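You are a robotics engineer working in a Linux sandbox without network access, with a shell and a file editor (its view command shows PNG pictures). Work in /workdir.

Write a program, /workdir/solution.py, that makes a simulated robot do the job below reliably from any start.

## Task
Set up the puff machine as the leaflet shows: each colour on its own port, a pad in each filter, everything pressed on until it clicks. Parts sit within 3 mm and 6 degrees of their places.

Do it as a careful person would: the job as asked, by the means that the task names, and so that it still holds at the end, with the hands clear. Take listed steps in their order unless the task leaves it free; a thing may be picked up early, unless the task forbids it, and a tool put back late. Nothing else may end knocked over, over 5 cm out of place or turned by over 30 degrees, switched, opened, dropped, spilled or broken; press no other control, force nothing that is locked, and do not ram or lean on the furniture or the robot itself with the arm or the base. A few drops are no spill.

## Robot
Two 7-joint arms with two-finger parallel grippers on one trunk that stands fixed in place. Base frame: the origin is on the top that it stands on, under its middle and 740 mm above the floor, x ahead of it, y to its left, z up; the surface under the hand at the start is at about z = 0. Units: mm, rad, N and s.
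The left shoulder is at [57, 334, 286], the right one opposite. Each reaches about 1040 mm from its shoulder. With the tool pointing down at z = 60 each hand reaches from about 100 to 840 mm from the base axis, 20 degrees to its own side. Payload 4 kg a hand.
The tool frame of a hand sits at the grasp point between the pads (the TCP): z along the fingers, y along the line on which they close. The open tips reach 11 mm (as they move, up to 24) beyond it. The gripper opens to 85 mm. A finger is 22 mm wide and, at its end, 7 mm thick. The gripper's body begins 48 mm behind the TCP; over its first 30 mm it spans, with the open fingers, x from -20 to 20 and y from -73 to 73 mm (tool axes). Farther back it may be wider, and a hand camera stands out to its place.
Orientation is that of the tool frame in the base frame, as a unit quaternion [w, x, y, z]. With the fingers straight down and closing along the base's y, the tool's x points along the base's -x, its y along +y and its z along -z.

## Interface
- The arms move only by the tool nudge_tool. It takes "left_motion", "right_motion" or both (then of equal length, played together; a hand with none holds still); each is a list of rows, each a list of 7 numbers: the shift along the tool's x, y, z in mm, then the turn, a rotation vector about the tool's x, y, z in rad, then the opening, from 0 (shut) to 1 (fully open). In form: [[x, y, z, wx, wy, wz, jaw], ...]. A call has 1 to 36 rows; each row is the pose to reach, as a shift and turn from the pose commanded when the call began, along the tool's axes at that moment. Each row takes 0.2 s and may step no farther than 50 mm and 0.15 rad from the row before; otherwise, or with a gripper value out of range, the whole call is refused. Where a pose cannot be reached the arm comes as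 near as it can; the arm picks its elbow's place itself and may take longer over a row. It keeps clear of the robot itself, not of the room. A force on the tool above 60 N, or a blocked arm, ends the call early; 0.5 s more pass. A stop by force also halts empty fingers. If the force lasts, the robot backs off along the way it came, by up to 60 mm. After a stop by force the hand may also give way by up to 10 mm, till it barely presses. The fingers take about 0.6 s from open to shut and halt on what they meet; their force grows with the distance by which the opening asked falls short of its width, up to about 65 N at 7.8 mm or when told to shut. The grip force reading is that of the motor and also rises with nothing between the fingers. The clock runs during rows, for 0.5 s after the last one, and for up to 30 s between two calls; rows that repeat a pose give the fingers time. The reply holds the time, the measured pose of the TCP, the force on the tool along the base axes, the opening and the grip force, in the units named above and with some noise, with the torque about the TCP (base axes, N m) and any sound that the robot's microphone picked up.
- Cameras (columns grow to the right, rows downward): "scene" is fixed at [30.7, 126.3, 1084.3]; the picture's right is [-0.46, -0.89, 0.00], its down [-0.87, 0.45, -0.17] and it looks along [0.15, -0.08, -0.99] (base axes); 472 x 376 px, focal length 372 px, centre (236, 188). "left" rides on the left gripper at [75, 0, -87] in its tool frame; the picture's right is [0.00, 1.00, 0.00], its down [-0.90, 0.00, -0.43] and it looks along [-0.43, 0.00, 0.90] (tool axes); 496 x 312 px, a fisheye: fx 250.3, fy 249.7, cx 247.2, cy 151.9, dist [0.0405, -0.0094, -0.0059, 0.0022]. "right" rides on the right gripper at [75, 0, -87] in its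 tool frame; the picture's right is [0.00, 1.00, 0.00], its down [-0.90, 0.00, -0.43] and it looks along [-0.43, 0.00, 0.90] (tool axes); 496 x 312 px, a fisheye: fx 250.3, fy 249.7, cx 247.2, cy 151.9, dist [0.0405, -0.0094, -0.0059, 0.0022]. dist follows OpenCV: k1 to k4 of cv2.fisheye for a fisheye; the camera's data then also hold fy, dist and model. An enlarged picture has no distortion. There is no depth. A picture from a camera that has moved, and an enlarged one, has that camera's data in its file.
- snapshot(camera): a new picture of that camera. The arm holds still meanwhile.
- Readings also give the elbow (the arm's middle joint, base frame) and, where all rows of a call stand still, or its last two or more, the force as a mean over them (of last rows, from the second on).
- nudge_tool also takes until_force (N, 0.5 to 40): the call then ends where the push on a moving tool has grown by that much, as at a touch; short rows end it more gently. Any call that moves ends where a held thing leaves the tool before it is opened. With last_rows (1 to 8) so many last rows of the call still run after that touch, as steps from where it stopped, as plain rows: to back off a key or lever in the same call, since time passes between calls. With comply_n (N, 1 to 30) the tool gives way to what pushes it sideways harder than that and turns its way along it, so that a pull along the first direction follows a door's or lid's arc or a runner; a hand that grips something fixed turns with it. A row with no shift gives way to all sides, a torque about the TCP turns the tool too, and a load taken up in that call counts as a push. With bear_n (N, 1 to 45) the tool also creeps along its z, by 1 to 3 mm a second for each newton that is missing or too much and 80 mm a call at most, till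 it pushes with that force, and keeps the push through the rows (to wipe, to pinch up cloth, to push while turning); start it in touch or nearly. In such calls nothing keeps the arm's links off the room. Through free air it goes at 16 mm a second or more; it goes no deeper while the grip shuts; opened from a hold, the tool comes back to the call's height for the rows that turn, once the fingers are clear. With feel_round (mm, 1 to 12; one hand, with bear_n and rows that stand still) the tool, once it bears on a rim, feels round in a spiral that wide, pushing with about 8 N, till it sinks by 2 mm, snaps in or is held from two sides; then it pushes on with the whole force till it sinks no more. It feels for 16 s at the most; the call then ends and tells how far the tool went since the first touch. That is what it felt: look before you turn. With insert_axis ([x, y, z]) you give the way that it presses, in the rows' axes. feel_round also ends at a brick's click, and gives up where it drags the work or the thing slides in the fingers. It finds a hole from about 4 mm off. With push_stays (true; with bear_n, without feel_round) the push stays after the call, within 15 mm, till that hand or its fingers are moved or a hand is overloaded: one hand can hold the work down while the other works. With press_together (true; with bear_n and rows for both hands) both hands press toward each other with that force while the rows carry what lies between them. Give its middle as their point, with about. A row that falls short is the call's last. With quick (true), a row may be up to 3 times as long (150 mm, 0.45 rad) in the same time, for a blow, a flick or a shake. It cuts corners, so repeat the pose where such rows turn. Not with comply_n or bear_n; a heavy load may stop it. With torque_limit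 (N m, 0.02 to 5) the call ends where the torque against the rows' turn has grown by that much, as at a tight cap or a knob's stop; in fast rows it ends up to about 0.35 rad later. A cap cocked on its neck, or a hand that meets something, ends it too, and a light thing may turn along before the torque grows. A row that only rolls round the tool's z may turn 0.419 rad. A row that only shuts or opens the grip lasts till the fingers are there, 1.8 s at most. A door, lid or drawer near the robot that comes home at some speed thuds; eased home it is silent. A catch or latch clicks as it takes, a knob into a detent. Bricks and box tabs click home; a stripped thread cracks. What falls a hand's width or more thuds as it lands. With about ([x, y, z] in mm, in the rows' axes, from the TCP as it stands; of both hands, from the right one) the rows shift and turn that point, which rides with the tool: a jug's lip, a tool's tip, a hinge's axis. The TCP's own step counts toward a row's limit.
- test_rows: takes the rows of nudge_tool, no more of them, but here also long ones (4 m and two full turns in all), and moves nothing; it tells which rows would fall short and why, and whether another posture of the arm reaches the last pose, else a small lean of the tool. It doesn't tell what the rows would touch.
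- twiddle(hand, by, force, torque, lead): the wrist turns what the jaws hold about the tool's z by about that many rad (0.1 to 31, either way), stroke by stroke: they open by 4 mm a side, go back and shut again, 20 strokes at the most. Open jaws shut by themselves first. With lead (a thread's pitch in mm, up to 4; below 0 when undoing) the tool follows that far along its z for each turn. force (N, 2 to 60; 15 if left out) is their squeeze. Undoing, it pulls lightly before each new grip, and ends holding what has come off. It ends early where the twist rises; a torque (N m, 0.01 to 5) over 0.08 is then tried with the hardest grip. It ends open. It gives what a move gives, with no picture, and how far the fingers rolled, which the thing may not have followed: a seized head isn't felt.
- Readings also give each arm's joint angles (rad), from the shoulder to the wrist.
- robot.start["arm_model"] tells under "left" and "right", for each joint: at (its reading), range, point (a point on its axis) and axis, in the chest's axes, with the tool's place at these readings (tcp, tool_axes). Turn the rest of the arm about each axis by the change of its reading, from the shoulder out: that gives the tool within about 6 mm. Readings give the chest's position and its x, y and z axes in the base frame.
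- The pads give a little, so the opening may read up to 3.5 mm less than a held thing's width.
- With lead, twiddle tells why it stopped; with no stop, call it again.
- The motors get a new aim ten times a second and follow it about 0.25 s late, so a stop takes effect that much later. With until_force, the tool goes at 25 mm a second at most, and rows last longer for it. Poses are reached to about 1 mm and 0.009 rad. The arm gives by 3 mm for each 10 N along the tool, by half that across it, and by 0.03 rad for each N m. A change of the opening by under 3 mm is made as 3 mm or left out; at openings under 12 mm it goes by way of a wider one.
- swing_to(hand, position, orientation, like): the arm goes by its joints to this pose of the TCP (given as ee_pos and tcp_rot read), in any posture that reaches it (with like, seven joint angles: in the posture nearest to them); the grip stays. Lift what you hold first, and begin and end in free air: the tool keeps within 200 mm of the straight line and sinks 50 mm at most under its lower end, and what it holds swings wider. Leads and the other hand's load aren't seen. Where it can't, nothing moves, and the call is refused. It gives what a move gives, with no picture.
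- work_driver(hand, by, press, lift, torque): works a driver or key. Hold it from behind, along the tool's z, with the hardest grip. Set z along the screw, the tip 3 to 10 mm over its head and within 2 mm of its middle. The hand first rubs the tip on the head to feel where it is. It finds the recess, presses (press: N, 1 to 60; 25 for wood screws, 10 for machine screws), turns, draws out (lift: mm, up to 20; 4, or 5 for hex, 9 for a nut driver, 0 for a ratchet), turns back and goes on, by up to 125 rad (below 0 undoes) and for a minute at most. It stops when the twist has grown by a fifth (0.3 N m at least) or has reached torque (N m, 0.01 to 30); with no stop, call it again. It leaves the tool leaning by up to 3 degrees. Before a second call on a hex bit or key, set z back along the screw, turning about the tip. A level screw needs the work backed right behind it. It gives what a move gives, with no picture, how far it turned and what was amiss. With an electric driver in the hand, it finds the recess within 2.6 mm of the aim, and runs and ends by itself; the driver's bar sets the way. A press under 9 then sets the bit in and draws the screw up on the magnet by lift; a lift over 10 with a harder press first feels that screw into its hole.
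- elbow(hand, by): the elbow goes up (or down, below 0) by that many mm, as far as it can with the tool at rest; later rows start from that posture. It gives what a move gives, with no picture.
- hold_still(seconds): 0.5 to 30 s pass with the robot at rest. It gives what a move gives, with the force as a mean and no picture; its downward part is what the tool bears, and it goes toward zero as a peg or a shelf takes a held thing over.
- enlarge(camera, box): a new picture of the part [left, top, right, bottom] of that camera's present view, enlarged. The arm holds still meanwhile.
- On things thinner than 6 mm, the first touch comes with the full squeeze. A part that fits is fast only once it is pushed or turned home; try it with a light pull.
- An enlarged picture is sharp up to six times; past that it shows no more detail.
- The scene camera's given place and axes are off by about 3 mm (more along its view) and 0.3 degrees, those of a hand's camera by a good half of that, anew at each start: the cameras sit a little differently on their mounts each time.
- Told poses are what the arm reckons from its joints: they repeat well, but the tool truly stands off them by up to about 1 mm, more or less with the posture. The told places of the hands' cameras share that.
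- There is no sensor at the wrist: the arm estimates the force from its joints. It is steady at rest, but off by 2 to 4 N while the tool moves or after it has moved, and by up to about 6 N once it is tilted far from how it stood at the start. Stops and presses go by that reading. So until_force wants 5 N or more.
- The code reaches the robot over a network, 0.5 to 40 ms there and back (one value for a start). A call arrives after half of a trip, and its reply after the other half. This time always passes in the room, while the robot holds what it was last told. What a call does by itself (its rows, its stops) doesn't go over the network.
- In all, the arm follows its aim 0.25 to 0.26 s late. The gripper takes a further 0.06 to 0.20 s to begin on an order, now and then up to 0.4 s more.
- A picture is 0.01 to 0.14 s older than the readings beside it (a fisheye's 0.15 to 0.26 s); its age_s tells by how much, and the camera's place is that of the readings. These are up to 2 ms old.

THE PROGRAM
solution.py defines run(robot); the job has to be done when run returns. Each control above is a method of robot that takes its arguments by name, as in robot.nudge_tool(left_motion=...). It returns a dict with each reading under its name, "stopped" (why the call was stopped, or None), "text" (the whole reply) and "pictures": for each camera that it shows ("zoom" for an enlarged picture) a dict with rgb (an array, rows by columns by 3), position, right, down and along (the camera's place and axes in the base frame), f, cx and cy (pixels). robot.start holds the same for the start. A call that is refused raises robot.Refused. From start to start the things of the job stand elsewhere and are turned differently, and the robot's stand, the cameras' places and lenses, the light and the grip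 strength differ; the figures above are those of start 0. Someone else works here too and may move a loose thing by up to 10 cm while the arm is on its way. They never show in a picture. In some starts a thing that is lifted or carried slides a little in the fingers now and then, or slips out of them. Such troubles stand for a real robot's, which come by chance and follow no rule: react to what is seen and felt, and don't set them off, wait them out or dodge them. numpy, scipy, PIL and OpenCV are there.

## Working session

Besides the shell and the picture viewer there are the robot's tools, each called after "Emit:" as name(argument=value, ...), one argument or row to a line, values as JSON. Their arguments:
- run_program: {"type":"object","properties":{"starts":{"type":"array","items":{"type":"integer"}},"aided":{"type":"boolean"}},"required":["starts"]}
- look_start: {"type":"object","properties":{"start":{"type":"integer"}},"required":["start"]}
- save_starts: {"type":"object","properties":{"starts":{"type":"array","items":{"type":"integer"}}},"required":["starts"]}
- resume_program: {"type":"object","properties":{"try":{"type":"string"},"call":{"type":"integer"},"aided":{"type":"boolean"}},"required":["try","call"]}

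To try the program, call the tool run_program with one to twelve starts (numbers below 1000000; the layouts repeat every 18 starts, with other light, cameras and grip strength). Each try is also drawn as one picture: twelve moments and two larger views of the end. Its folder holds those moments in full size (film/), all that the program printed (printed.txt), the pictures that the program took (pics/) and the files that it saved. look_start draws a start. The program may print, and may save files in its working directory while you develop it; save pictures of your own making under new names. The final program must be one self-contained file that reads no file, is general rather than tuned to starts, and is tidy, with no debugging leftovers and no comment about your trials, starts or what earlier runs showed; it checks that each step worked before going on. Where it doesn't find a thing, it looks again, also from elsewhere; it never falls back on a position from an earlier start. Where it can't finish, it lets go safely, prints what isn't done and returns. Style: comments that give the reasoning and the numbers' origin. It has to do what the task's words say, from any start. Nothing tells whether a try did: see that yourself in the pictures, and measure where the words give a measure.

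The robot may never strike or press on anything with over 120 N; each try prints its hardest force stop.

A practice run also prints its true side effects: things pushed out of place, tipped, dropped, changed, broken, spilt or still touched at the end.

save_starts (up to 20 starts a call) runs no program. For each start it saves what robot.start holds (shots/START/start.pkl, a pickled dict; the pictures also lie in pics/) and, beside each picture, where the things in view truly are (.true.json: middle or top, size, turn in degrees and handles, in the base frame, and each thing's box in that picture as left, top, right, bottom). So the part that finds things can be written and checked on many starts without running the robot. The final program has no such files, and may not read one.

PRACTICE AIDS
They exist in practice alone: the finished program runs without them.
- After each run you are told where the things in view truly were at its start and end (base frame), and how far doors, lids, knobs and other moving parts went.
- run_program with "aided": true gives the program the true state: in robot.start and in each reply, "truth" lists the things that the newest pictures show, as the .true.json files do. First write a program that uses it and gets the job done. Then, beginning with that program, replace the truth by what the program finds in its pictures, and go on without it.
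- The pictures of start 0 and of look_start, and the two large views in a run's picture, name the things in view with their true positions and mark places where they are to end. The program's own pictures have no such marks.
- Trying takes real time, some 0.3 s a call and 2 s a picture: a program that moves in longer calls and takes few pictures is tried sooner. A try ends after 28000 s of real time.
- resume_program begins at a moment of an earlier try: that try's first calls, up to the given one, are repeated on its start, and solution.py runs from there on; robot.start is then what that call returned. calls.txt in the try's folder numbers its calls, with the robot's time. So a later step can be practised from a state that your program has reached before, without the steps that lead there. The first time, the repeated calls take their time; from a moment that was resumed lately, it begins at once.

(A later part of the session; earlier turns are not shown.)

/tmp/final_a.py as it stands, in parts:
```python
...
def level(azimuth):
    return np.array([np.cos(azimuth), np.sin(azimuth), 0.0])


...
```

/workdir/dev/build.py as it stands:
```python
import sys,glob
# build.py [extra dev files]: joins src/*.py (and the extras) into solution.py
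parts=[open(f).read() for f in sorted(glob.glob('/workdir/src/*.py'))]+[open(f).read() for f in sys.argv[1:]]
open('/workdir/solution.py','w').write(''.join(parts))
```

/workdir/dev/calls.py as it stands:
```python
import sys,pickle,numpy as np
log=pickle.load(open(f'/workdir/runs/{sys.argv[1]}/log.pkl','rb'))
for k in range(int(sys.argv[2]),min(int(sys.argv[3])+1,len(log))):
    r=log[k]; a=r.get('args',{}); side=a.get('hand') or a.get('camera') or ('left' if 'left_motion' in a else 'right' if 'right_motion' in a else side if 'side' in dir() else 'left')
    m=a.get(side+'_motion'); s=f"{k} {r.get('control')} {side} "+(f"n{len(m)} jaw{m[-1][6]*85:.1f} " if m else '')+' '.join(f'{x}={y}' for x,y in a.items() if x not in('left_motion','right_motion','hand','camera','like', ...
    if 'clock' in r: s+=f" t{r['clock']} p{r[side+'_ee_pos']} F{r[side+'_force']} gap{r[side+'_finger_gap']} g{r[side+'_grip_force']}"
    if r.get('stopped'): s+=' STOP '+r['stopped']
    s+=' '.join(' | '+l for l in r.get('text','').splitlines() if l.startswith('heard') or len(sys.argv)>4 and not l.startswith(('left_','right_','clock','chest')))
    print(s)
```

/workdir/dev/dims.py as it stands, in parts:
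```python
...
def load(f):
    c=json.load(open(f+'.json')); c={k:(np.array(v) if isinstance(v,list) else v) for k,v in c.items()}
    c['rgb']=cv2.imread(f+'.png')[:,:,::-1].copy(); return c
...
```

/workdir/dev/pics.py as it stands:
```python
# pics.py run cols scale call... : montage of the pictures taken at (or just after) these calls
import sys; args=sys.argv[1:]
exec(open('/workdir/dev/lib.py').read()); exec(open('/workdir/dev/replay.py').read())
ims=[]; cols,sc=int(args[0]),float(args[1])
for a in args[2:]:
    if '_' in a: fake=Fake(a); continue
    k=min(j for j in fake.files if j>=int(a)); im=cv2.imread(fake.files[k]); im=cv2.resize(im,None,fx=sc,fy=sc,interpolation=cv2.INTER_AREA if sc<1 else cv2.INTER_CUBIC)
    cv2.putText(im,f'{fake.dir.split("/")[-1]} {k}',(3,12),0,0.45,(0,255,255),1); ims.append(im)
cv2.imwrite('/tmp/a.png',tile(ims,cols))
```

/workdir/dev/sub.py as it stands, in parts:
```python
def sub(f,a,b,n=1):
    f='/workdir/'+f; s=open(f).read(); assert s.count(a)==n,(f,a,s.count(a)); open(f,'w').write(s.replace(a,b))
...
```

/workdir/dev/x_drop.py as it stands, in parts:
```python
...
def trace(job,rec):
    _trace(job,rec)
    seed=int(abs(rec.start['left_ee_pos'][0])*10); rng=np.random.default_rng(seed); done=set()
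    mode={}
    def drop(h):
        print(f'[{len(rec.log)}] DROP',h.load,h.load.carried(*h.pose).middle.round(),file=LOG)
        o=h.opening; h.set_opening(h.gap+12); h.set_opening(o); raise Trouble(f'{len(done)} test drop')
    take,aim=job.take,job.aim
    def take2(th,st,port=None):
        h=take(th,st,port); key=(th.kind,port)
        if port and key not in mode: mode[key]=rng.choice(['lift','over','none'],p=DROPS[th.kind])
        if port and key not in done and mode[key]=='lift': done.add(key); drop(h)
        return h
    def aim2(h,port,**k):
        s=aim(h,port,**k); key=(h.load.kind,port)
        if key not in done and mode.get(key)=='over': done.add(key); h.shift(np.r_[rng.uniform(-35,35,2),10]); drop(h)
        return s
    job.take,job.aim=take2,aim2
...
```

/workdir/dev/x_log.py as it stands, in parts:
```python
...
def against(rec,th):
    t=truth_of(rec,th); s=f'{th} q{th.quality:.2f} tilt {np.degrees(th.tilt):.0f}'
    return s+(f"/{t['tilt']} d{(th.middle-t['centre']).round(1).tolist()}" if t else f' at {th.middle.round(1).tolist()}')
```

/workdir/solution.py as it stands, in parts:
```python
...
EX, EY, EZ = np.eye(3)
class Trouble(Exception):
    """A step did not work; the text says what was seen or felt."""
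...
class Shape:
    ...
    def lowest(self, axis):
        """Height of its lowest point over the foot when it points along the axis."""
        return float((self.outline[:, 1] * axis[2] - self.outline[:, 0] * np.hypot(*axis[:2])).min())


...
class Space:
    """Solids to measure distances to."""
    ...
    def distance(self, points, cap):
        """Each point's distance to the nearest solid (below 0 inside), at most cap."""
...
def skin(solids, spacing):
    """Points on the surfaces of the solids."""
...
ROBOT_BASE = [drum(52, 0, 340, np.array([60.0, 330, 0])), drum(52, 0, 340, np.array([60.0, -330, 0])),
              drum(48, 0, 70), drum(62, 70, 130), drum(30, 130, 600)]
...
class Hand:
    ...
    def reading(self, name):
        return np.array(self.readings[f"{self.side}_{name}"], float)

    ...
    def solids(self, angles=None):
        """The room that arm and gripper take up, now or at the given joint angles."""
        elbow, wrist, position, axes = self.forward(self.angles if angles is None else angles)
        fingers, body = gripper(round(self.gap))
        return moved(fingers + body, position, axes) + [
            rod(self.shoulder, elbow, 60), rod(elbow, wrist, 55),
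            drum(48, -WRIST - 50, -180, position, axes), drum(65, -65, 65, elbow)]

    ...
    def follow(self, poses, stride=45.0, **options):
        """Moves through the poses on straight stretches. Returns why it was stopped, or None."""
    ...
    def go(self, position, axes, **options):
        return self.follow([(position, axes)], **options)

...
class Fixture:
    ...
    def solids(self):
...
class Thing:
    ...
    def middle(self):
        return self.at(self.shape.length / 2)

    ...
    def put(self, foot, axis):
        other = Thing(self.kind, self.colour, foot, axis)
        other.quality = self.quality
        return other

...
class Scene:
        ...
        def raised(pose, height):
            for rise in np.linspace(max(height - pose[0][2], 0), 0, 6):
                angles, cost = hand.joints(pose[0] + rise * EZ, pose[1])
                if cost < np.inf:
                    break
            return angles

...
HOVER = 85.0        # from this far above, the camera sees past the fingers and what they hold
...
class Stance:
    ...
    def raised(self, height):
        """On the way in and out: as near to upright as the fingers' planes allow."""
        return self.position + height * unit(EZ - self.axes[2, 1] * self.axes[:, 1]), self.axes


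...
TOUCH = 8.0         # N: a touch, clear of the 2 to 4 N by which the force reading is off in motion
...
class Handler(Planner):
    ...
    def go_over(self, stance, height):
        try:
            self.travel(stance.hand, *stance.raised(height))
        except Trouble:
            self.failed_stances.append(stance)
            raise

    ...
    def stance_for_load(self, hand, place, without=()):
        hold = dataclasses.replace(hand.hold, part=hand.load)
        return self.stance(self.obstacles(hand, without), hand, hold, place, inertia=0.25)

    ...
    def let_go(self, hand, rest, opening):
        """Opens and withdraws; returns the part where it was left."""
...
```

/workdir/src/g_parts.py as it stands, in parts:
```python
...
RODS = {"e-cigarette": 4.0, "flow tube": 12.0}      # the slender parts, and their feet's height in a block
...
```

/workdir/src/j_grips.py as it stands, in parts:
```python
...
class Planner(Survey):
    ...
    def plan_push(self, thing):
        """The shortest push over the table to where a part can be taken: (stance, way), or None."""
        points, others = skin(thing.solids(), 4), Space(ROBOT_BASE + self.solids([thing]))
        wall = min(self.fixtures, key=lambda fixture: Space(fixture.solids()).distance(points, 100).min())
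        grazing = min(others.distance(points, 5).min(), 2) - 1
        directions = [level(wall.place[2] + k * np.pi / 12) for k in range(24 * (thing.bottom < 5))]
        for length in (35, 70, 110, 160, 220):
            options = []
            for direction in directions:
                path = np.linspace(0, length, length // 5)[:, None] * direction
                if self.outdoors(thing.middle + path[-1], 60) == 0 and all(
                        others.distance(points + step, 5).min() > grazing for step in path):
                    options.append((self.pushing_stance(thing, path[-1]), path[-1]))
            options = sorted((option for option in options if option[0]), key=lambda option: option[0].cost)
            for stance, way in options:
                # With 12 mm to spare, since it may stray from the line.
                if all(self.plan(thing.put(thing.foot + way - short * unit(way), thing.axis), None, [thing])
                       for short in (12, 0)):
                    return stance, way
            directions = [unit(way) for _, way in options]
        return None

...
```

View /workdir/runs/024_start908/film.png

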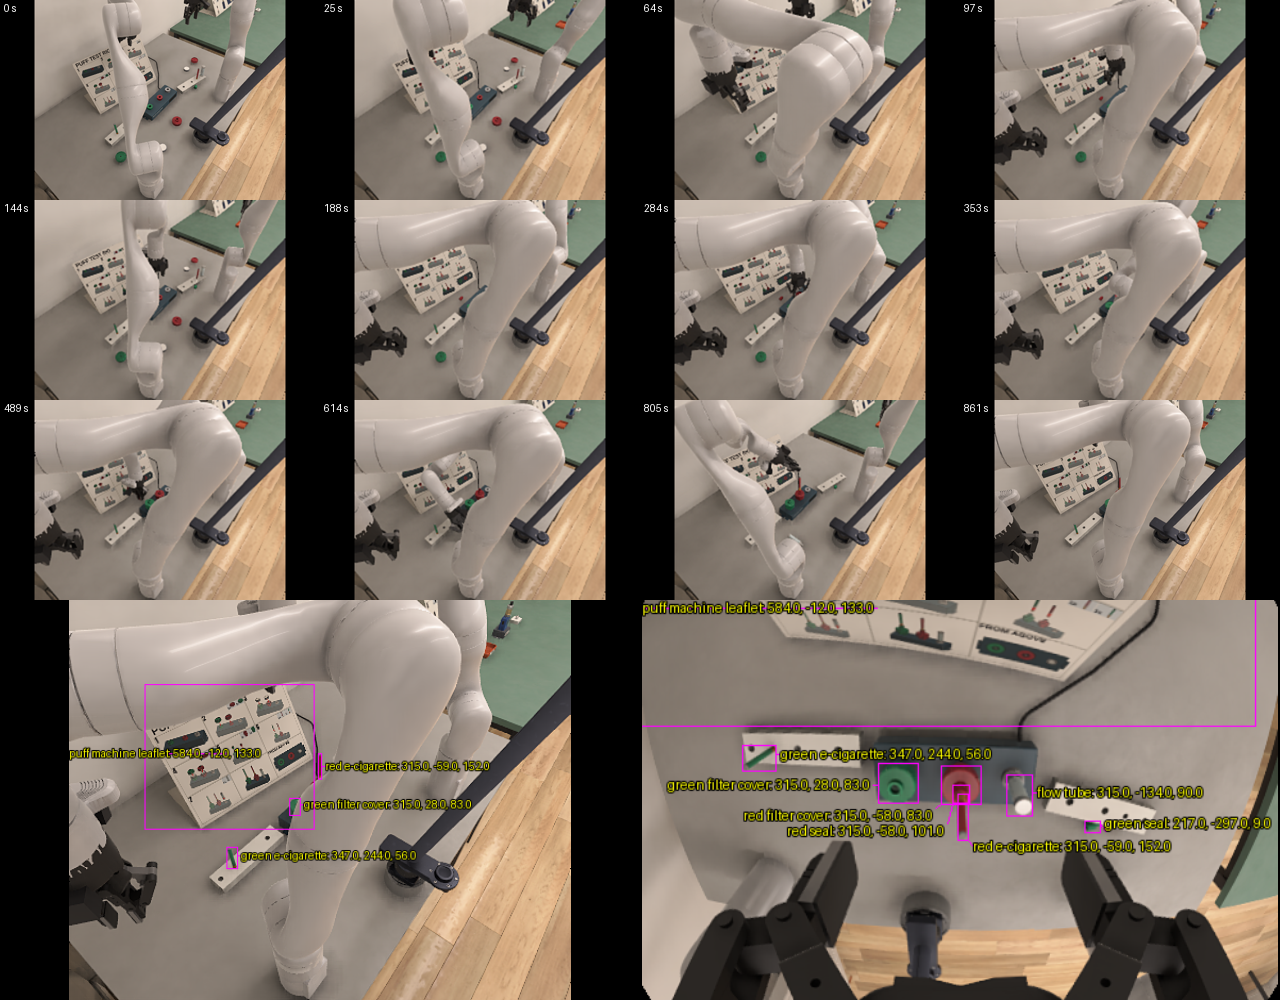

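```bash
cd /workdir; cat src/g_parts.py | sed -n 1,140p
```

```text
# ---------------------------------------------------------------- finding and measuring the parts

class Thing:
    """A part or port at a pose. quality tells how well it matched its last picture, 0 to 1."""

    def __init__(self, kind, colour, foot, axis=EZ):
        self.kind, self.colour, self.shape = kind, colour, SHAPES[kind]
        self.foot, self.axis = np.array(foot, float), unit(axis)
        self.quality = 0.0

    def __str__(self):
        return self.kind if self.kind in ("pad", "flow tube") else f"{self.colour} {self.kind}"

    @property
    def middle(self):
        return self.at(self.shape.length / 2)

    @property
    def ends(self):
        return np.array([self.foot, self.at(self.shape.length)])

    @property
    def bottom(self):
        return self.foot[2] + self.shape.lowest(self.axis)

    @property
    def tilt(self):
        return angle(self.axis, EZ)

    def at(self, height):
        return self.foot + height * self.axis

    def put(self, foot, axis):
        other = Thing(self.kind, self.colour, foot, axis)
        other.quality = self.quality
        return other

    def turned(self, axis):
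        """About its middle."""
        return self.put(self.middle - unit(axis) * self.shape.length / 2, axis)

    def lowered(self, floor, view):
        """Shifted along the line of sight till it rests at that height, if one is given."""
        if floor is None:
            return self
        sight = unit(self.middle - view.eye)
        return self.put(self.foot + sight * (floor - self.bottom) / min(sight[2], -0.3), self.axis)

    def rated(self, quality):
        self.quality = float(quality)
        return self

    def carried(self, position, axes):
        """From the tool frame into the base frame."""
        return self.put(position + axes @ self.foot, axes @ self.axis)

    def in_tool(self, position, axes):
        return self.put((self.foot - position) @ axes, self.axis @ axes)

    def solids(self, grown=0.0):
        return [drum(r + grown, low - grown, high + grown, self.foot, frame_of(self.axis))
                for r, low, high in self.shape.drums]

    def hulls(self, drums):
        """For each of the drums, points round both its ends."""
        circle = np.array([level(a) for a in np.arange(24) * np.pi / 12]) @ frame_of(self.axis).T
        return [np.vstack([self.at(low) + r * circle, self.at(high) + r * circle]) for r, low, high in drums]


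def paint(outlines, size):
    """A mask of the convex hulls of lists of pixel positions."""
    mask = np.zeros(size[::-1], np.uint8)
    for pixels in outlines:
        corners = np.round((np.clip(pixels, -3000, 3000) - 0.5) * 8).astype(np.int32)
        cv2.fillConvexPoly(mask, cv2.convexHull(corners), 1, shift=3)
    return mask


def find_edges(thing, view, reach, blockers):
    """Looks for the thing's edges within reach (mm) of where its pose puts them.

    Returns the points in view, the way across each edge, how far that way the picture has it,
    how sure that is (0 to 1) and which points are on the silhouette.
    """
    axes = frame_of(thing.axis)
    local, across, outer = thing.shape.edges((view.eye - thing.foot) @ axes)
    points, across = thing.foot + local @ axes.T, across @ axes.T
    seen = view.frames(points - reach * across) & view.frames(points + reach * across)
    # Starting a little toward the eye, so that what it stands on or in doesn't hide it.
    lifted = points + 1.5 * unit(view.eye - points)
    for side in (-0.7, 0.7):
        seen &= ~blockers.hides(lifted + side * across, view.eye)
    local, points, across, outer = local[seen], points[seen], across[seen], outer[seen]
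    if len(points) == 0:
        return points, across, np.zeros(0), np.zeros(0), outer
    pixel = np.linalg.norm(thing.middle - view.eye) / view.f[0]
    blur = max(0.14, 0.1 * reach, 0.6 * pixel)
    offsets = np.linspace(-1, 1, 61) * (reach + 2.5 * blur)
    cell = offsets[1] - offsets[0]
    profiles = view.sample(view.rgb, points[:, None] + offsets[:, None] * across[:, None])
    slope = ndimage.gaussian_filter1d(profiles, blur / cell, axis=1, order=1) / cell
    # Scaled to the share of the brightness by which a sharp step would change it.
    scale = 2.5 * np.hypot(blur, 1.3 * pixel)
    strength = scale * np.linalg.norm(slope, axis=2) / (np.linalg.norm(profiles, axis=2).mean(axis=1)[:, None] + 25)
    if thing.colour in PAINTS:
        # On the silhouette its own colour has to end; shadows and other things' edges don't do that.
        low, high = thing.shape.painted[0][1], thing.shape.painted[-1][2]
        own = outer & (local[:, 2] >= low) & (local[:, 2] <= high)
        tints = tint(profiles, thing.colour)
        ending = -scale * ndimage.gaussian_filter1d(tints, 2 * blur / cell, axis=1, order=1) / cell
        strength[own] = (0.5 * np.minimum(strength, 0.5) * (0.4 + np.clip(ending / 0.08, 0, 1.6))
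                         + np.maximum(ending, 0) * (reach > 1.5))[own]
    inner = strength[:, 1:-1]
    peaks = (inner > strength[:, :-2]) & (inner >= strength[:, 2:]) & (np.abs(offsets[1:-1]) <= reach)
    k = 1 + (peaks * inner / (1 + (offsets[1:-1] / reach) ** 2)).argmax(axis=1)
    before, peak, after = (strength[np.arange(len(k)), k + d] for d in (-1, 0, 1))
    shift = offsets[k] + cell * np.clip(0.5 * (after - before) / np.maximum(2 * peak - before - after, 1e-6), -1, 1)
    sure = peaks.any(axis=1) * np.clip((peak - 0.02) / 0.07, 0, 1)
    if thing.kind == "pad" and reach > 1.2:     # its faint rim would latch onto its white face, 2.5 mm in
        sure *= np.hypot(local[:, 0], local[:, 1]) < 18
    return points, across, shift, sure, outer


def colour_share(thing, view, blockers):
    """How much of the thing's painted side that is in view shows its colour."""
    points = np.vstack([thing.at(height) + 0.7 * (hull[:24:3] - thing.at(low))
                        for (_, low, high), hull in zip(thing.shape.painted, thing.hulls(thing.shape.painted))
                        for height in np.linspace(low, high, 4)])
    points = points[view.frames(points) & ~blockers.hides(points + 3 * unit(view.eye - points), view.eye)]
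    if len(points) < 4:
        return 1.0
    if thing.kind == "e-cigarette":     # end for end it has the same outline; only its tan foot tells
        ends = thing.at(np.array([[20], [84]]))
        foot, top = tint(view.sample(view.rgb, ends[None])[0], thing.colour)
        if foot > max(top, 0) + 0.1 and view.frames(ends).all():
            return 0.0
    rgb = view.sample(view.rgb, points[None])[0]
    if thing.colour not in PAINTS:
```

```bash
cd /workdir; python - <<'E'
exec(open('/workdir/dev/sub.py').read())
sub('src/j_grips.py',"""        directions = [level(wall.place[2] + k * np.pi / 12) for k in range(24 * (thing.bottom < 5))]
""","""        directions = [level(wall.place[2] + k * np.pi / 12) for k in range(24 * (thing.bottom < 5))]
        if thing.kind in RODS:      # pushed any other way than lengthwise, it would only swivel
            directions = [direction for direction in directions if abs(direction @ thing.axis) > 0.95]
""")
E
python dev/build.py dev/x_log.py dev/x_run.py; (timeout 550 python dev/walls.py e-cigarette 16 > /tmp/w1.txt 2>&1 &  timeout 550 python dev/walls.py "flow tube" 14 > /tmp/w2.txt 2>&1 & timeout 550 python dev/walls.py seal 50 > /tmp/w3.txt 2>&1; wait); cat /tmp/w1.txt /tmp/w2.txt /tmp/w3.txt; nproc
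```

```text
0 022_start9 block [-117.   23.] [-0.11  0.99  0.  ] inf push ('right', np.float64(4.9), array([ 0., 70.]), np.float64(0.0)) 3
1 020_start8 leaflet [ 20. -11.] [0.99 0.14 0.  ] inf push ('left', np.float64(1.0), array([220.,   0.]), np.float64(0.0)) 4
2 022_start14 leaflet [-79.  -5.] [1.   0.01 0.  ] inf push None 2
3 022_start16 machine [-51. -64.] [0.97 0.25 0.  ] inf push ('left', np.float64(4.8), array([-70.,   0.]), np.float64(0.18)) 6
4 020_start2 block [-71.  31.] [ 1.   -0.03  0.  ] inf push None 3
6 022_start7 machine [22. 62.] [-0.97  0.23  0.  ] inf push ('left', np.float64(1.4), array([110.,  -0.]), np.float64(0.44)) 6
7 022_start12 block [ 67. -34.] [-1.   -0.08  0.  ] inf push ('left', np.float64(2.2), array([70., -0.]), np.float64(0.18)) 3
8 022_start10 block [ 75. -31.] [-1.    0.01  0.  ] inf push None 3
9 022_start11 leaflet [-197.  -18.] [-0.96  0.27  0.  ] inf push ('right', np.float64(0.0), array([-34.,   9.]), np.float64(0.0)) 2
11 020_start1 leaflet [158.  -9.] [1.   0.06 0.  ] inf push ('left', np.float64(4.1), array([70.,  0.]), np.float64(0.18)) 2
12 022_start11 leaflet [131. -10.] [ 0.99 -0.11  0.  ] inf push None 5
14 022_start14 leaflet [77. -5.] [ 1.   -0.02  0.  ] inf push None 2
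15 022_start7 block [ 28. -35.] [-1.   -0.08  0.  ] inf push ('left', np.float64(1.8), array([110.,  -0.]), np.float64(0.0)) 5
e-cigarette none 0.8125 median inf
0 020_start8 leaflet [ 20. -17.] [0.99 0.14 0.  ] inf push ('left', np.float64(0.1), array([220.,   0.]), np.float64(0.0)) 11
1 022_start14 leaflet [-79. -12.] [1.   0.01 0.  ] inf push ('right', np.float64(8.2), array([ 68., -18.]), np.float64(0.57)) 8
2 022_start16 machine [-51. -69.] [0.97 0.25 0.  ] inf push ('right', np.float64(6.2), array([-68., -18.]), np.float64(0.4)) 13
3 020_start2 block [-71.  38.] [ 1.   -0.03  0.  ] inf push ('left', np.float64(1.5), array([68., 18.]), np.float64(0.18)) 6
6 022_start12 block [ 67. -39.] [-1.   -0.08  0.  ] inf push ('left', np.float64(2.5), array([-68., -18.]), np.float64(0.18)) 6
7 022_start10 block [ 75. -38.] [-1.    0.01  0.  ] inf push ('right', np.float64(3.6), array([-220.,    0.]), np.float64(0.4)) 8
9 022_start14 leaflet [ 56. -28.] [-0.92  0.4   0.  ] inf push None 1
10 020_start1 leaflet [158. -15.] [1.   0.06 0.  ] inf push ('right', np.float64(2.4), array([70.,  0.]), np.float64(0.44)) 4
11 022_start11 leaflet [131. -14.] [ 0.99 -0.11  0.  ] inf push ('right', np.float64(4.5), array([70., -0.]), np.float64(0.57)) 4
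13 022_start14 leaflet [ 77. -12.] [ 1.   -0.02  0.  ] inf push ('right', np.float64(4.5), array([160.,  -0.]), np.float64(0.57)) 5
flow tube none 0.7142857142857143 median inf
2 022_start15 block [-36.  37.] [-0.99 -0.16  0.  ] inf push ('left', np.float64(5.8), array([35.,  0.]), np.float64(0.57)) 14
5 020_start2 block [-117.    2.] [ 0.26 -0.97  0.  ] inf push None 3
17 020_start1 block [-67. -41.] [0.59 0.81 0.  ] inf push ('right', np.float64(1.2), array([34., -9.]), np.float64(0.4)) 10
26 020_start2 block [ 54. -43.] [0.76 0.65 0.  ] inf push ('left', np.float64(1.3), array([35.,  0.]), np.float64(0.44)) 6
42 020_start1 block [-75.  36.] [-0.98  0.18  0.  ] inf push None 5
seal none 0.1 median 10.3
2
```

```bash
cd /workdir; cat > dev/x_wall.py <<'E'

# dev: lays each rod once along a wall, to practise the push
_trace=trace
def trace(job,rec):
    _trace(job,rec)
    seed=int(abs(rec.start['left_ee_pos'][0])*10); rng=np.random.default_rng(seed); done=set()
    take,push=job.take,job.push
    def take2(th,st,port=None):
        h=take(th,st,port); key=(th.kind,port)
        if port and key not in done and th.kind in RODS:
            done.add(key)
            for _ in range(300):
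                f=[f for f in job.fixtures if f.kind!='leaflet'][rng.integers(3)]
                s,d=rng.choice([-1,1],2); tilt=np.radians(rng.choice([45,55]))
                p=f.origin+f.axes@(rng.uniform(-1,1)*f.size[0]*.6-d*50,s*(f.size[1]+th.shape.radius+4),0)
                ax=np.cos(tilt)*EZ+np.sin(tilt)*d*f.axes[:,0]; place=h.load.put(p-th.shape.lowest(ax)*EZ,ax)
                flat=place.put(p+th.shape.radius*EZ,ax*(1,1,0))
                if Space(ROBOT_BASE+job.solids([f])).distance(skin(flat.solids(),5),20).min()<12: continue
                stance=job.stance_for_load(h,place)
                if stance and stance.cost<6: break
            else: return h
            job.go_over(stance,HOVER); h.follow([stance.raised(25)],stride=25); rest=h.reading('force')
            h.go(*stance.raised(-1.5),until_force=TOUCH); part=job.let_go(h,rest,stance.opening)
            print(f'[{len(rec.log)}] LAID',part,f.kind,flat.middle.round(),file=LOG); job.last_seen[str(part)]=flat.middle
            raise Trouble(f'{len(done)} test lay')
        return h
    def push2(th,st,way):
        print(f'[{len(rec.log)}] PUSH',against(rec,th),st.hand.side,round(st.cost,1),way.round(),file=LOG); print('PUSH',th,way.round())
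        push(th,st,way); print(f'[{len(rec.log)}] pushed',[against(rec,t) for t in job.loose if str(t)==str(th)],file=LOG)
    job.take,job.push=take2,push2
LIMIT=30
E
python dev/build.py dev/x_log.py dev/x_run.py dev/x_wall.py; python -c "import ast;ast.parse(open('solution.py').read())"
```

```text
(no output)
```

Emit:
run_program(
  starts=[908,12,7,16],
  aided=true,
)

```text
start 908: the program ran to its end; ended at 1387 s after 707 calls; force stops 0; side effects: none; picture: runs/025_start908/film.png
truly, at the start (base frame, mm): filter pad middle [126.0, 160.0, 7.0], turned 164.0 degrees; filter pad middle [355.0, -408.0, 7.0], turned -151.0 degrees; green filter cup middle [246.0, 319.0, 15.0], turned 51.0 degrees; green filter cover middle [96.0, -450.0, 15.0], turned 120.0 degrees; green seal middle [217.0, -297.0, 9.0], turned 18.0 degrees; green e-cigarette middle [347.0, 244.0, 56.0], turned -92.0 degrees; red filter cup middle [357.0, -512.0, 15.0], turned -1.0 degrees; red filter cover middle [160.0, -10.0, 15.0], turned -139.0 degrees; red seal middle [420.0, -16.0, 9.0], turned 7.0 degrees; red e-cigarette middle [243.0, -350.0, 56.0], turned -103.0 degrees; flow tube middle [233.0, -394.0, 58.0], turned -103.0 degrees; puff machine leaflet middle [584.0, -12.0, 133.0], turned -99.0 degrees; parts block middle [253.0, -306.0, 12.0], turned -103.0 degrees; parts block middle [346.0, 199.0, 12.0], turned -92.0 degrees
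truly, at the end (base frame, mm): green filter cup middle [315.0, 28.0, 59.0], turned 66.0 degrees; green filter cover middle [315.0, 28.0, 83.0], turned 138.0 degrees; green seal middle [315.0, 28.0, 101.0], turned -86.0 degrees; green e-cigarette middle [315.0, 28.0, 151.0], turned -177.0 degrees; red filter cup middle [315.0, -58.0, 59.0], turned 28.0 degrees; red filter cover middle [315.0, -58.0, 83.0], turned -134.0 degrees; red seal middle [315.0, -58.0, 101.0], turned -70.0 degrees; red e-cigarette middle [315.0, -59.0, 152.0], turned 62.0 degrees; flow tube middle [315.0, -134.0, 90.0], turned 47.0 degrees; puff machine leaflet middle [584.0, -12.0, 133.0], turned -99.0 degrees
Trying again: seen from close by, the green seal has no room for the left hand.
PUSH green seal [-17. -31.   0.]
[336..345] search ('seal', 'green')
[357] set down green seal at [175. 151.   7.]
Trying again: 1 test lay.
[426..443] search ('e-cigarette', 'red')
PUSH red e-cigarette [-33. -62.   0.]
[456..475] search ('e-cigarette', 'red')
[488] set down red e-cigarette at [176. 150.   5.]
Trying again: 2 test lay.
[539..556] search ('e-cigarette', 'green')
PUSH green e-cigarette [20. 67.  0.]
[568..583] search ('e-cigarette', 'green')
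PUSH green e-cigarette [  6. 160.   0.]
[593..609] search ('e-cigarette', 'green')
Trying again: 3 test lay.
[657..674] search ('flow tube', 'glass')
cpu 289 snaps 9 swings 40

start 12: the program ran to its end; ended at 1244 s after 677 calls; force stops 0; side effects: none; picture: runs/025_start12/film.png
truly, at the start (base frame, mm): filter pad middle [157.0, 115.0, 7.0], turned -98.0 degrees; filter pad middle [287.0, -486.0, 7.0], turned 86.0 degrees; green filter cup middle [408.0, 2.0, 15.0], turned 90.0 degrees; green filter cover middle [277.0, -408.0, 15.0], turned 50.0 degrees; green seal middle [152.0, -323.0, 10.0], turned -28.0 degrees; green e-cigarette middle [290.0, 330.0, 56.0], turned -106.0 degrees; red filter cup middle [157.0, 45.0, 15.0], turned 111.0 degrees; red filter cover middle [406.0, 281.0, 15.0], turned 89.0 degrees; red seal middle [389.0, 132.0, 9.0], turned 173.0 degrees; red e-cigarette middle [431.0, -302.0, 56.0], turned -69.0 degrees; flow tube middle [448.0, -344.0, 58.0], turned -69.0 degrees; parts block middle [415.0, -260.0, 12.0], turned -69.0 degrees; puff machine leaflet middle [600.0, 21.0, 133.0], turned -91.0 degrees; parts block middle [277.0, 287.0, 12.0], turned -106.0 degrees
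truly, at the end (base frame, mm): green filter cup middle [315.0, 78.0, 59.0], turned 97.0 degrees; green filter cover middle [315.0, 78.0, 83.0], turned 30.0 degrees; green seal middle [315.0, 78.0, 101.0], turned -100.0 degrees; green e-cigarette middle [314.0, 78.0, 151.0], turned -114.0 degrees; red filter cup middle [315.0, -8.0, 59.0], turned 116.0 degrees; red filter cover middle [315.0, -8.0, 83.0], turned 88.0 degrees; red seal middle [315.0, -8.0, 101.0], turned -50.0 degrees; red e-cigarette middle [315.0, -8.0, 151.0], turned -23.0 degrees; flow tube middle [314.0, -84.0, 90.0], turned -157.0 degrees; puff machine leaflet middle [600.0, 21.0, 133.0], turned -91.0 degrees
[320] set down green seal at [475. 375.   9.]
Trying again: 1 test lay.
[379..396] search ('e-cigarette', 'red')
Trying again: 2 test lay.
[446..462] search ('e-cigarette', 'green')
PUSH green e-cigarette [-37. -59.   0.]
[472..488] search ('e-cigarette', 'green')
[499] set down green e-cigarette at [475. 373.   5.]
Trying again: 3 test lay.
[550..566] search ('flow tube', 'glass')
PUSH flow tube [-16.  68.   0.]
[578..593] search ('flow tube', 'glass')
[603] set down flow tube at [ 225. -251.   11.]
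Trying again: the flow tube is no longer where it was.
[615..632] search ('flow tube', 'glass')
cpu 243 snaps 9 swings 33

start 7: the program ran to its end; ended at 1278 s after 706 calls; force stops 0; side effects: none; picture: runs/025_start7/film.png
truly, at the start (base frame, mm): filter pad middle [229.0, 361.0, 7.0], turned -77.0 degrees; filter pad middle [128.0, -36.0, 7.0], turned 71.0 degrees; green filter cup middle [196.0, 132.0, 15.0], turned 153.0 degrees; green filter cover middle [430.0, 24.0, 15.0], turned -15.0 degrees; green seal middle [216.0, -114.0, 10.0], turned -123.0 degrees; green e-cigarette middle [480.0, 328.0, 56.0], turned -109.0 degrees; red filter cup middle [488.0, -163.0, 15.0], turned 41.0 degrees; red filter cover middle [428.0, 107.0, 15.0], turned -121.0 degrees; red seal middle [168.0, 57.0, 9.0], turned 17.0 degrees; red e-cigarette middle [424.0, -190.0, 56.0], turned -94.0 degrees; flow tube middle [420.0, -235.0, 58.0], turned -94.0 degrees; parts block middle [427.0, -145.0, 12.0], turned -94.0 degrees; parts block middle [466.0, 286.0, 12.0], turned -109.0 degrees; puff machine leaflet middle [665.0, 58.0, 133.0], turned -89.0 degrees
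truly, at the end (base frame, mm): green filter cup middle [315.0, 78.0, 59.0], turned 148.0 degrees; green filter cover middle [315.0, 78.0, 83.0], turned 0.0 degrees; green seal middle [315.0, 78.0, 101.0], turned -44.0 degrees; green e-cigarette middle [315.0, 80.0, 151.0], turned 94.0 degrees; red filter cup middle [315.0, -8.0, 59.0], turned 1.0 degrees; red filter cover middle [315.0, -8.0, 83.0], turned -121.0 degrees; red seal middle [315.0, -8.0, 101.0], turned -13.0 degrees; red e-cigarette middle [315.0, -7.0, 152.0], turned 140.0 degrees; flow tube middle [315.0, -84.0, 90.0], turned 84.0 degrees; puff machine leaflet middle [665.0, 58.0, 133.0], turned -89.0 degrees; parts block middle [427.0, -145.0, 12.0], turned -94.0 degrees
Trying again: 1 test lay.
[374..391] search ('e-cigarette', 'red')
PUSH red e-cigarette [12. 33.  0.]
[402..418] search ('e-cigarette', 'red')
PUSH red e-cigarette [  -8. -110.    0.]
[428..445] search ('e-cigarette', 'red')
PUSH red e-cigarette [ -5. -70.   0.]
[455..471] search ('e-cigarette', 'red')
[481] set down red e-cigarette at [474.  51.   5.]
Trying again: 2 test lay.
[532..550] search ('e-cigarette', 'green')
PUSH green e-cigarette [39. 58.  0.]
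[561..577] search ('e-cigarette', 'green')
[587] set down green e-cigarette at [476.  51.   5.]
Trying again: 3 test lay.
[656..671] search ('flow tube', 'glass')
cpu 276 snaps 9 swings 36

start 16: the program ran to its end; ended at 2219 s after 1107 calls; force stops 0; side effects: none; picture: runs/025_start16/film.png
truly, at the start (base frame, mm): filter pad middle [787.0, 249.0, 7.0], turned -45.0 degrees; filter pad middle [268.0, -30.0, 7.0], turned -47.0 degrees; green filter cup middle [571.0, 167.0, 15.0], turned 174.0 degrees; green filter cover middle [388.0, 149.0, 15.0], turned 9.0 degrees; green seal middle [422.0, 67.0, 9.0], turned 18.0 degrees; green e-cigarette middle [872.0, 13.0, 56.0], turned -176.0 degrees; red filter cup middle [490.0, -44.0, 15.0], turned 119.0 degrees; red filter cover middle [636.0, -39.0, 15.0], turned 28.0 degrees; red seal middle [895.0, 126.0, 9.0], turned 49.0 degrees; red e-cigarette middle [282.0, -144.0, 56.0], turned -171.0 degrees; flow tube middle [237.0, -151.0, 58.0], turned -171.0 degrees; parts block middle [326.0, -137.0, 12.0], turned -171.0 degrees; puff machine leaflet middle [686.0, -269.0, 133.0], turned 179.0 degrees
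truly, at the end (base frame, mm): green filter cup middle [628.0, 35.0, 59.0], turned -172.0 degrees; green filter cover middle [628.0, 35.0, 83.0], turned 9.0 degrees; green seal middle [628.0, 35.0, 101.0], turned -165.0 degrees; green e-cigarette middle [508.0, -26.0, 5.0], turned -97.0 degrees; red filter cup middle [542.0, 35.0, 59.0], turned 100.0 degrees; red filter cover middle [542.0, 35.0, 83.0], turned 66.0 degrees; red seal middle [542.0, 35.0, 101.0], turned -93.0 degrees; red e-cigarette middle [541.0, 35.0, 152.0], turned -140.0 degrees; flow tube middle [466.0, 35.0, 90.0], turned -88.0 degrees; parts block middle [326.0, -137.0, 12.0], turned -172.0 degrees
l; the commanded pose is now the measured one
Trying again: the left hand was stopped on its way: stopped in row 9 (left hand): the held thing left the tool; the commanded pose is now the measured one.
[306..313] search ('seal', 'red')
   stop: 325 stopped (left hand): the held thing left the tool; the commanded pose is now the measured one
[323] set down red seal at [375. 200.   8.]
Trying again: the red seal is no longer where it was.
[338..345] search ('seal', 'red')
Trying again: 1 test lay.
[456..471] search ('e-cigarette', 'red')
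PUSH red e-cigarette [-109.  -17.    0.]
[486..502] search ('e-cigarette', 'red')
[515] set down red e-cigarette at [275.  25.   5.]
Trying again: 2 test lay.
[567..583] search ('e-cigarette', 'green')
PUSH green e-cigarette [-106.  -29.    0.]
[594..609] search ('e-cigarette', 'green')
PUSH green e-cigarette [-68. -18.   0.]
[620..635] search ('e-cigarette', 'green')
PUSH green e-cigarette [-68. -18.   0.]
[646..661] search ('e-cigarette', 'green')
PUSH green e-cigarette [-68. -18.   0.]
[672..687] search ('e-cigarette', 'green')
PUSH green e-cigarette [-110.   -0.    0.]
[698..713] search ('e-cigarette', 'green')
PUSH green e-cigarette [-110.   -0.    0.]
[724..739] search ('e-cigarette', 'green')
PUSH green e-cigarette [-110.   -0.    0.]
[750..765] search ('e-cigarette', 'green')
PUSH green e-cigarette [-110.   -0.    0.]
[776..791] search ('e-cigarette', 'green')
PUSH green e-cigarette [-110.   -0.    0.]
[802..818] search ('e-cigarette', 'green')
PUSH green e-cigarette [-110.   -0.    0.]
[829..846] search ('e-cigarette', 'green')
PUSH green e-cigarette [-110.   -0.    0.]
[857..874] search ('e-cigarette', 'green')
PUSH green e-cigarette [-110.   -0.    0.]
[885..902] search ('e-cigarette', 'green')
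PUSH green e-cigarette [-70.  -0.   0.]
[913..930] search ('e-cigarette', 'green')
Trying again: 3 test lay.
[945..964] search ('flow tube', 'glass')
PUSH flow tube [-64. -28.   0.]
[975..993] search ('flow tube', 'glass')
PUSH flow tube [-109.  -17.    0.]
[1008..1026] search ('flow tube', 'glass')
   stop: 1037 stopped in row 3 (left hand): the held thing left the tool; the commanded pose is now the measured one
Trying again: lifting the flow tube was stopped: stopped in row 3 (left hand): the held thing left the tool; the commanded pose is now the measured one.
[1039..1058] search ('flow tube', 'glass')
[1068] set down flow tube at [275.  24.  11.]
Not done: the e-cigarette over the green port.
cpu 612 snaps 8 swings 46
```

```bash
cd /workdir; grep -n "PUSH\|pushed\|LAID\|seen green e-c" runs/025_start16/trace.txt | cut -c1-200; python dev/calls.py 025_start16 690 700 | cut -c1-260;  python dev/calls.py 025_start16 716 726 | cut -c1-260; grep -h "PUSH\|pushed" runs/025_start{7,12,908}/trace.txt
```

```text
96:[455] LAID red e-cigarette block [ 294. -108.    5.]
98:[471] PUSH red e-cigarette q0.92 tilt 90/90 d[-2.3, -0.7, -0.0] right 3.2 [-109.  -17.    0.]
100:[502] pushed ['red e-cigarette q0.89 tilt 90/90 d[-0.9, -1.4, -0.1]']
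113:  [556] seen green e-cigarette q0.67 tilt 1/0 d[-1.9, -1.6, -0.0]
115:[567] LAID green e-cigarette machine [604. -20.   5.]
117:[583] PUSH green e-cigarette q0.93 tilt 90/90 d[-2.5, -0.9, -0.0] right 3.3 [-106.  -29.    0.]
118:  [588] seen green e-cigarette q0.64 tilt 89/90 d[-1.6, -1.3, -0.0]
119:[609] pushed ['green e-cigarette q0.83 tilt 89/90 d[-3.3, 0.1, 0.4]']
121:[609] PUSH green e-cigarette q0.83 tilt 89/90 d[-3.3, 0.1, 0.4] right 6.0 [-68. -18.   0.]
122:  [614] seen green e-cigarette q0.66 tilt 90/90 d[-1.3, -0.1, 0.4]
123:[635] pushed ['green e-cigarette q0.82 tilt 89/90 d[-2.8, -0.3, 0.2]']
125:[635] PUSH green e-cigarette q0.82 tilt 89/90 d[-2.8, -0.3, 0.2] right 6.1 [-68. -18.   0.]
126:  [640] seen green e-cigarette q0.71 tilt 91/90 d[-2.5, -0.1, 0.1]
127:[661] pushed ['green e-cigarette q0.90 tilt 90/90 d[-3.3, -0.5, 0.1]']
129:[661] PUSH green e-cigarette q0.90 tilt 90/90 d[-3.3, -0.5, 0.1] right 4.2 [-68. -18.   0.]
130:  [666] seen green e-cigarette q0.79 tilt 90/90 d[-1.8, -0.6, 0.1]
131:[687] pushed ['green e-cigarette q0.86 tilt 90/90 d[-2.7, 0.5, -0.3]']
133:[687] PUSH green e-cigarette q0.86 tilt 90/90 d[-2.7, 0.5, -0.3] left 0.8 [-110.   -0.    0.]
134:  [692] seen green e-cigarette q0.82 tilt 91/90 d[-1.8, -0.7, -0.3]
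135:[713] pushed ['green e-cigarette q0.91 tilt 90/90 d[-2.7, -0.6, -0.2]']
137:[713] PUSH green e-cigarette q0.91 tilt 90/90 d[-2.7, -0.6, -0.2] left 0.7 [-110.   -0.    0.]
138:  [718] seen green e-cigarette q0.73 tilt 91/90 d[-3.0, -1.4, -0.2]
139:[739] pushed ['green e-cigarette q0.91 tilt 90/90 d[-2.6, -0.9, -0.2]']
141:[739] PUSH green e-cigarette q0.91 tilt 90/90 d[-2.6, -0.9, -0.2] left 0.7 [-110.   -0.    0.]
142:  [744] seen green e-cigarette q0.73 tilt 90/90 d[-2.8, -1.0, -0.2]
143:[765] pushed ['green e-cigarette q0.88 tilt 90/90 d[-3.1, -1.3, -0.3]']
145:[765] PUSH green e-cigarette q0.88 tilt 90/90 d[-3.1, -1.3, -0.3] left 0.7 [-110.   -0.    0.]
146:  [770] seen green e-cigarette q0.76 tilt 91/90 d[-2.5, -1.3, -0.3]
147:[791] pushed ['green e-cigarette q0.90 tilt 90/90 d[-2.6, -1.2, -0.3]']
149:[791] PUSH green e-cigarette q0.90 tilt 90/90 d[-2.6, -1.2, -0.3] left 0.7 [-110.   -0.    0.]
150:  [796] seen green e-cigarette q0.72 tilt 91/90 d[-2.6, -1.7, -0.3]
151:[818] pushed ['green e-cigarette q0.90 tilt 90/90 d[-2.7, -1.0, -0.1]']
153:[818] PUSH green e-cigarette q0.90 tilt 90/90 d[-2.7, -1.0, -0.1] left 0.6 [-110.   -0.    0.]
154:  [823] seen green e-cigarette q0.76 tilt 90/90 d[-2.2, -1.5, -0.1]
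155:[846] pushed ['green e-cigarette q0.89 tilt 90/90 d[-3.2, -0.7, -0.1]']
157:[846] PUSH green e-cigarette q0.89 tilt 90/90 d[-3.2, -0.7, -0.1] left 0.6 [-110.   -0.    0.]
158:  [851] seen green e-cigarette q0.74 tilt 90/90 d[-1.9, -1.3, -0.1]
159:[874] pushed ['green e-cigarette q0.91 tilt 90/90 d[-2.3, -1.4, -0.2]']
161:[874] PUSH green e-cigarette q0.91 tilt 90/90 d[-2.3, -1.4, -0.2] left 0.7 [-110.   -0.    0.]
162:  [879] seen green e-cigarette q0.74 tilt 90/90 d[-1.9, -1.4, -0.2]
163:[902] pushed ['green e-cigarette q0.90 tilt 90/90 d[-3.1, -1.4, 0.0]']
165:[902] PUSH green e-cigarette q0.90 tilt 90/90 d[-3.1, -1.4, 0.0] left 0.7 [-70.  -0.   0.]
166:  [907] seen green e-cigarette q0.72 tilt 90/90 d[-2.3, -1.8, 0.0]
167:[930] pushed ['green e-cigarette q0.90 tilt 90/90 d[-3.3, -1.1, -0.0]']
171:[945] LAID flow tube block [ 389. -169.   11.]
173:[964] PUSH flow tube q0.91 tilt 90/90 d[-2.9, -1.3, 0.1] right 3.0 [-64. -28.   0.]
175:[993] pushed ['flow tube q0.84 tilt 89/90 d[-1.7, -0.3, 0.4]']
177:[993] PUSH flow tube q0.84 tilt 89/90 d[-1.7, -0.3, 0.4] left 0.7 [-109.  -17.    0.]
179:[1026] pushed ['flow tube q0.87 tilt 90/90 d[-2.9, -0.7, 0.1]']
690 hold_still left  t1288.3 p[592.6, -35.8, 112.3] F[1.0, 0.0, -0.6] gap42.6 g0.1
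691 enlarge left 
692 nudge_tool left n1 jaw0.0  t1290.2 p[592.6, -35.8, 112.3] F[0.9, 0.1, -0.6] gap0.0 g26.5
693 nudge_tool left n2 jaw0.0 until_force=8.0 t1293.8 p[592.9, -34.5, 34.7] F[-0.4, 1.5, -0.1] gap0.0 g27.0
694 nudge_tool left n1 jaw0.0 until_force=8.0 t1294.7 p[593.1, -36.8, 28.0] F[-2.0, 0.5, 0.5] gap0.0 g26.6
695 nudge_tool left n3 jaw0.0 until_force=8.0 t1296.8 p[565.1, -36.6, 28.4] F[2.9, 1.3, -0.7] gap0.0 g26.9 STOP stopped in row 2 (left hand): the force on the tool changed by as much as was asked; the commanded pose now lies on the row's line, as far along as 
696 nudge_tool left n1 jaw0.0  t1298.3 p[569.0, -36.2, 28.5] F[-0.9, 0.3, -0.7] gap0.0 g26.7
697 nudge_tool left n5 jaw0.0  t1299.8 p[568.7, -37.0, 114.2] F[1.5, -1.2, -2.6] gap0.0 g26.5
698 nudge_tool left n1 jaw85.0  t1301.2 p[568.7, -36.9, 114.2] F[1.4, -1.4, -1.9] gap85.1 g0.0
699 nudge_tool left n5 jaw85.0  t1302.7 p[458.6, -116.5, 273.7] F[-0.6, 1.3, 0.4] gap85.1 g0.1
700 hold_still left  t1303.8 p[459.7, -116.2, 273.4] F[0.1, 0.9, 0.5] gap85.1 g0.1
716 hold_still left  t1348.0 p[575.8, -37.1, 113.3] F[1.1, 0.4, -0.7] gap42.9 g0.0
717 enlarge left 
718 nudge_tool left n1 jaw0.0  t1350.4 p[575.7, -37.1, 113.1] F[1.0, 0.4, -0.8] gap0.0 g24.6
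719 nudge_tool left n2 jaw0.0 until_force=8.0 t1354.1 p[574.5, -35.3, 35.3] F[1.2, 0.7, -1.5] gap0.0 g24.7
720 nudge_tool left n1 jaw0.0 until_force=8.0 t1354.9 p[575.6, -37.2, 27.3] F[-0.9, 0.8, -0.5] gap0.0 g24.3
721 nudge_tool left n3 jaw0.0 until_force=8.0 t1356.4 p[564.9, -36.8, 28.5] F[3.2, 0.1, -0.3] gap0.0 g24.6 STOP stopped in row 1 (left hand): the force on the tool changed by as much as was asked; the commanded pose now lies on the row's line, as far along as 
722 nudge_tool left n1 jaw0.0  t1357.1 p[568.8, -37.1, 26.5] F[0.8, -0.1, -0.7] gap0.0 g25.0
723 nudge_tool left n5 jaw0.0  t1358.8 p[568.2, -36.9, 112.6] F[-0.4, 0.0, 0.8] gap0.0 g24.3
724 nudge_tool left n1 jaw85.0  t1360.2 p[568.3, -36.9, 112.5] F[-0.4, -0.1, 0.8] gap85.1 g0.0
725 nudge_tool left n5 jaw85.0  t1361.7 p[457.3, -116.2, 273.2] F[0.9, 0.8, -0.3] gap85.1 g0.0
726 hold_still left  t1362.8 p[458.3, -115.6, 273.6] F[0.7, 0.1, 0.6] gap85.1 g0.0
[391] PUSH red e-cigarette q0.92 tilt 89/90 d[0.4, 1.0, 0.2] right 1.2 [12. 33.  0.]
[418] pushed ['red e-cigarette q0.91 tilt 90/90 d[0.5, 0.4, -0.2]']
[418] PUSH red e-cigarette q0.91 tilt 90/90 d[0.5, 0.4, -0.2] right 2.5 [  -8. -110.    0.]
[445] pushed ['red e-cigarette q0.91 tilt 90/90 d[0.3, 0.9, -0.2]']
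[445] PUSH red e-cigarette q0.91 tilt 90/90 d[0.3, 0.9, -0.2] right 2.1 [ -5. -70.   0.]
[471] pushed ['red e-cigarette q0.92 tilt 90/90 d[0.2, 0.7, -0.1]']
[550] PUSH green e-cigarette q0.84 tilt 90/90 d[1.0, 1.6, -0.0] left 1.8 [39. 58.  0.]
[577] pushed ['green e-cigarette q0.90 tilt 90/90 d[1.2, 1.5, -0.0]']
[462] PUSH green e-cigarette q0.85 tilt 90/90 d[-0.9, 1.2, -0.3] left 5.6 [-37. -59.   0.]
[488] pushed ['green e-cigarette q0.91 tilt 90/90 d[-1.1, 1.5, -0.2]']
[566] PUSH flow tube q0.88 tilt 90/90 d[0.8, 0.3, 0.1] left 6.8 [-16.  68.   0.]
[593] pushed ['flow tube q0.87 tilt 90/90 d[-0.3, 1.6, 0.0]']
[326] PUSH green seal q0.90 tilt 90/90 d[1.8, -1.7, 0.4] left 6.5 [-17. -31.   0.]
[345] pushed ['green seal q0.84 tilt 90/90 d[0.5, -0.3, 0.4]']
[443] PUSH red e-cigarette q0.93 tilt 90/90 d[-0.2, -0.9, -0.2] left 4.2 [-33. -62.   0.]
[475] pushed ['red e-cigarette q0.93 tilt 90/90 d[0.2, -0.3, -0.2]']
[556] PUSH green e-cigarette q0.89 tilt 90/90 d[1.3, -1.2, -0.0] left 5.1 [20. 67.  0.]
[583] pushed ['green e-cigarette q0.88 tilt 91/90 d[1.8, -0.2, 0.1]']
[583] PUSH green e-cigarette q0.88 tilt 91/90 d[1.8, -0.2, 0.1] left 2.3 [  6. 160.   0.]
[609] pushed ['green e-cigarette q0.91 tilt 91/90 d[2.5, -0.7, 0.6]']
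```

```bash
cd /workdir; python dev/calls.py 025_start16 726 742 | grep -n "snapshot\|enlarge"; python dev/pics.py 2 1.0 025_start16 717 727 731 743 2>&1 | tail -3
```

```text
2:727 snapshot left 
5:730 enlarge left 
7:732 enlarge left 
10:735 enlarge left 
13:738 enlarge left 
```

```bash
cd /workdir; python dev/pics.py 3 1.0 025_start16 717 727 730 732 735 738 2>&1 | tail -3
```

```text
(no output)
```

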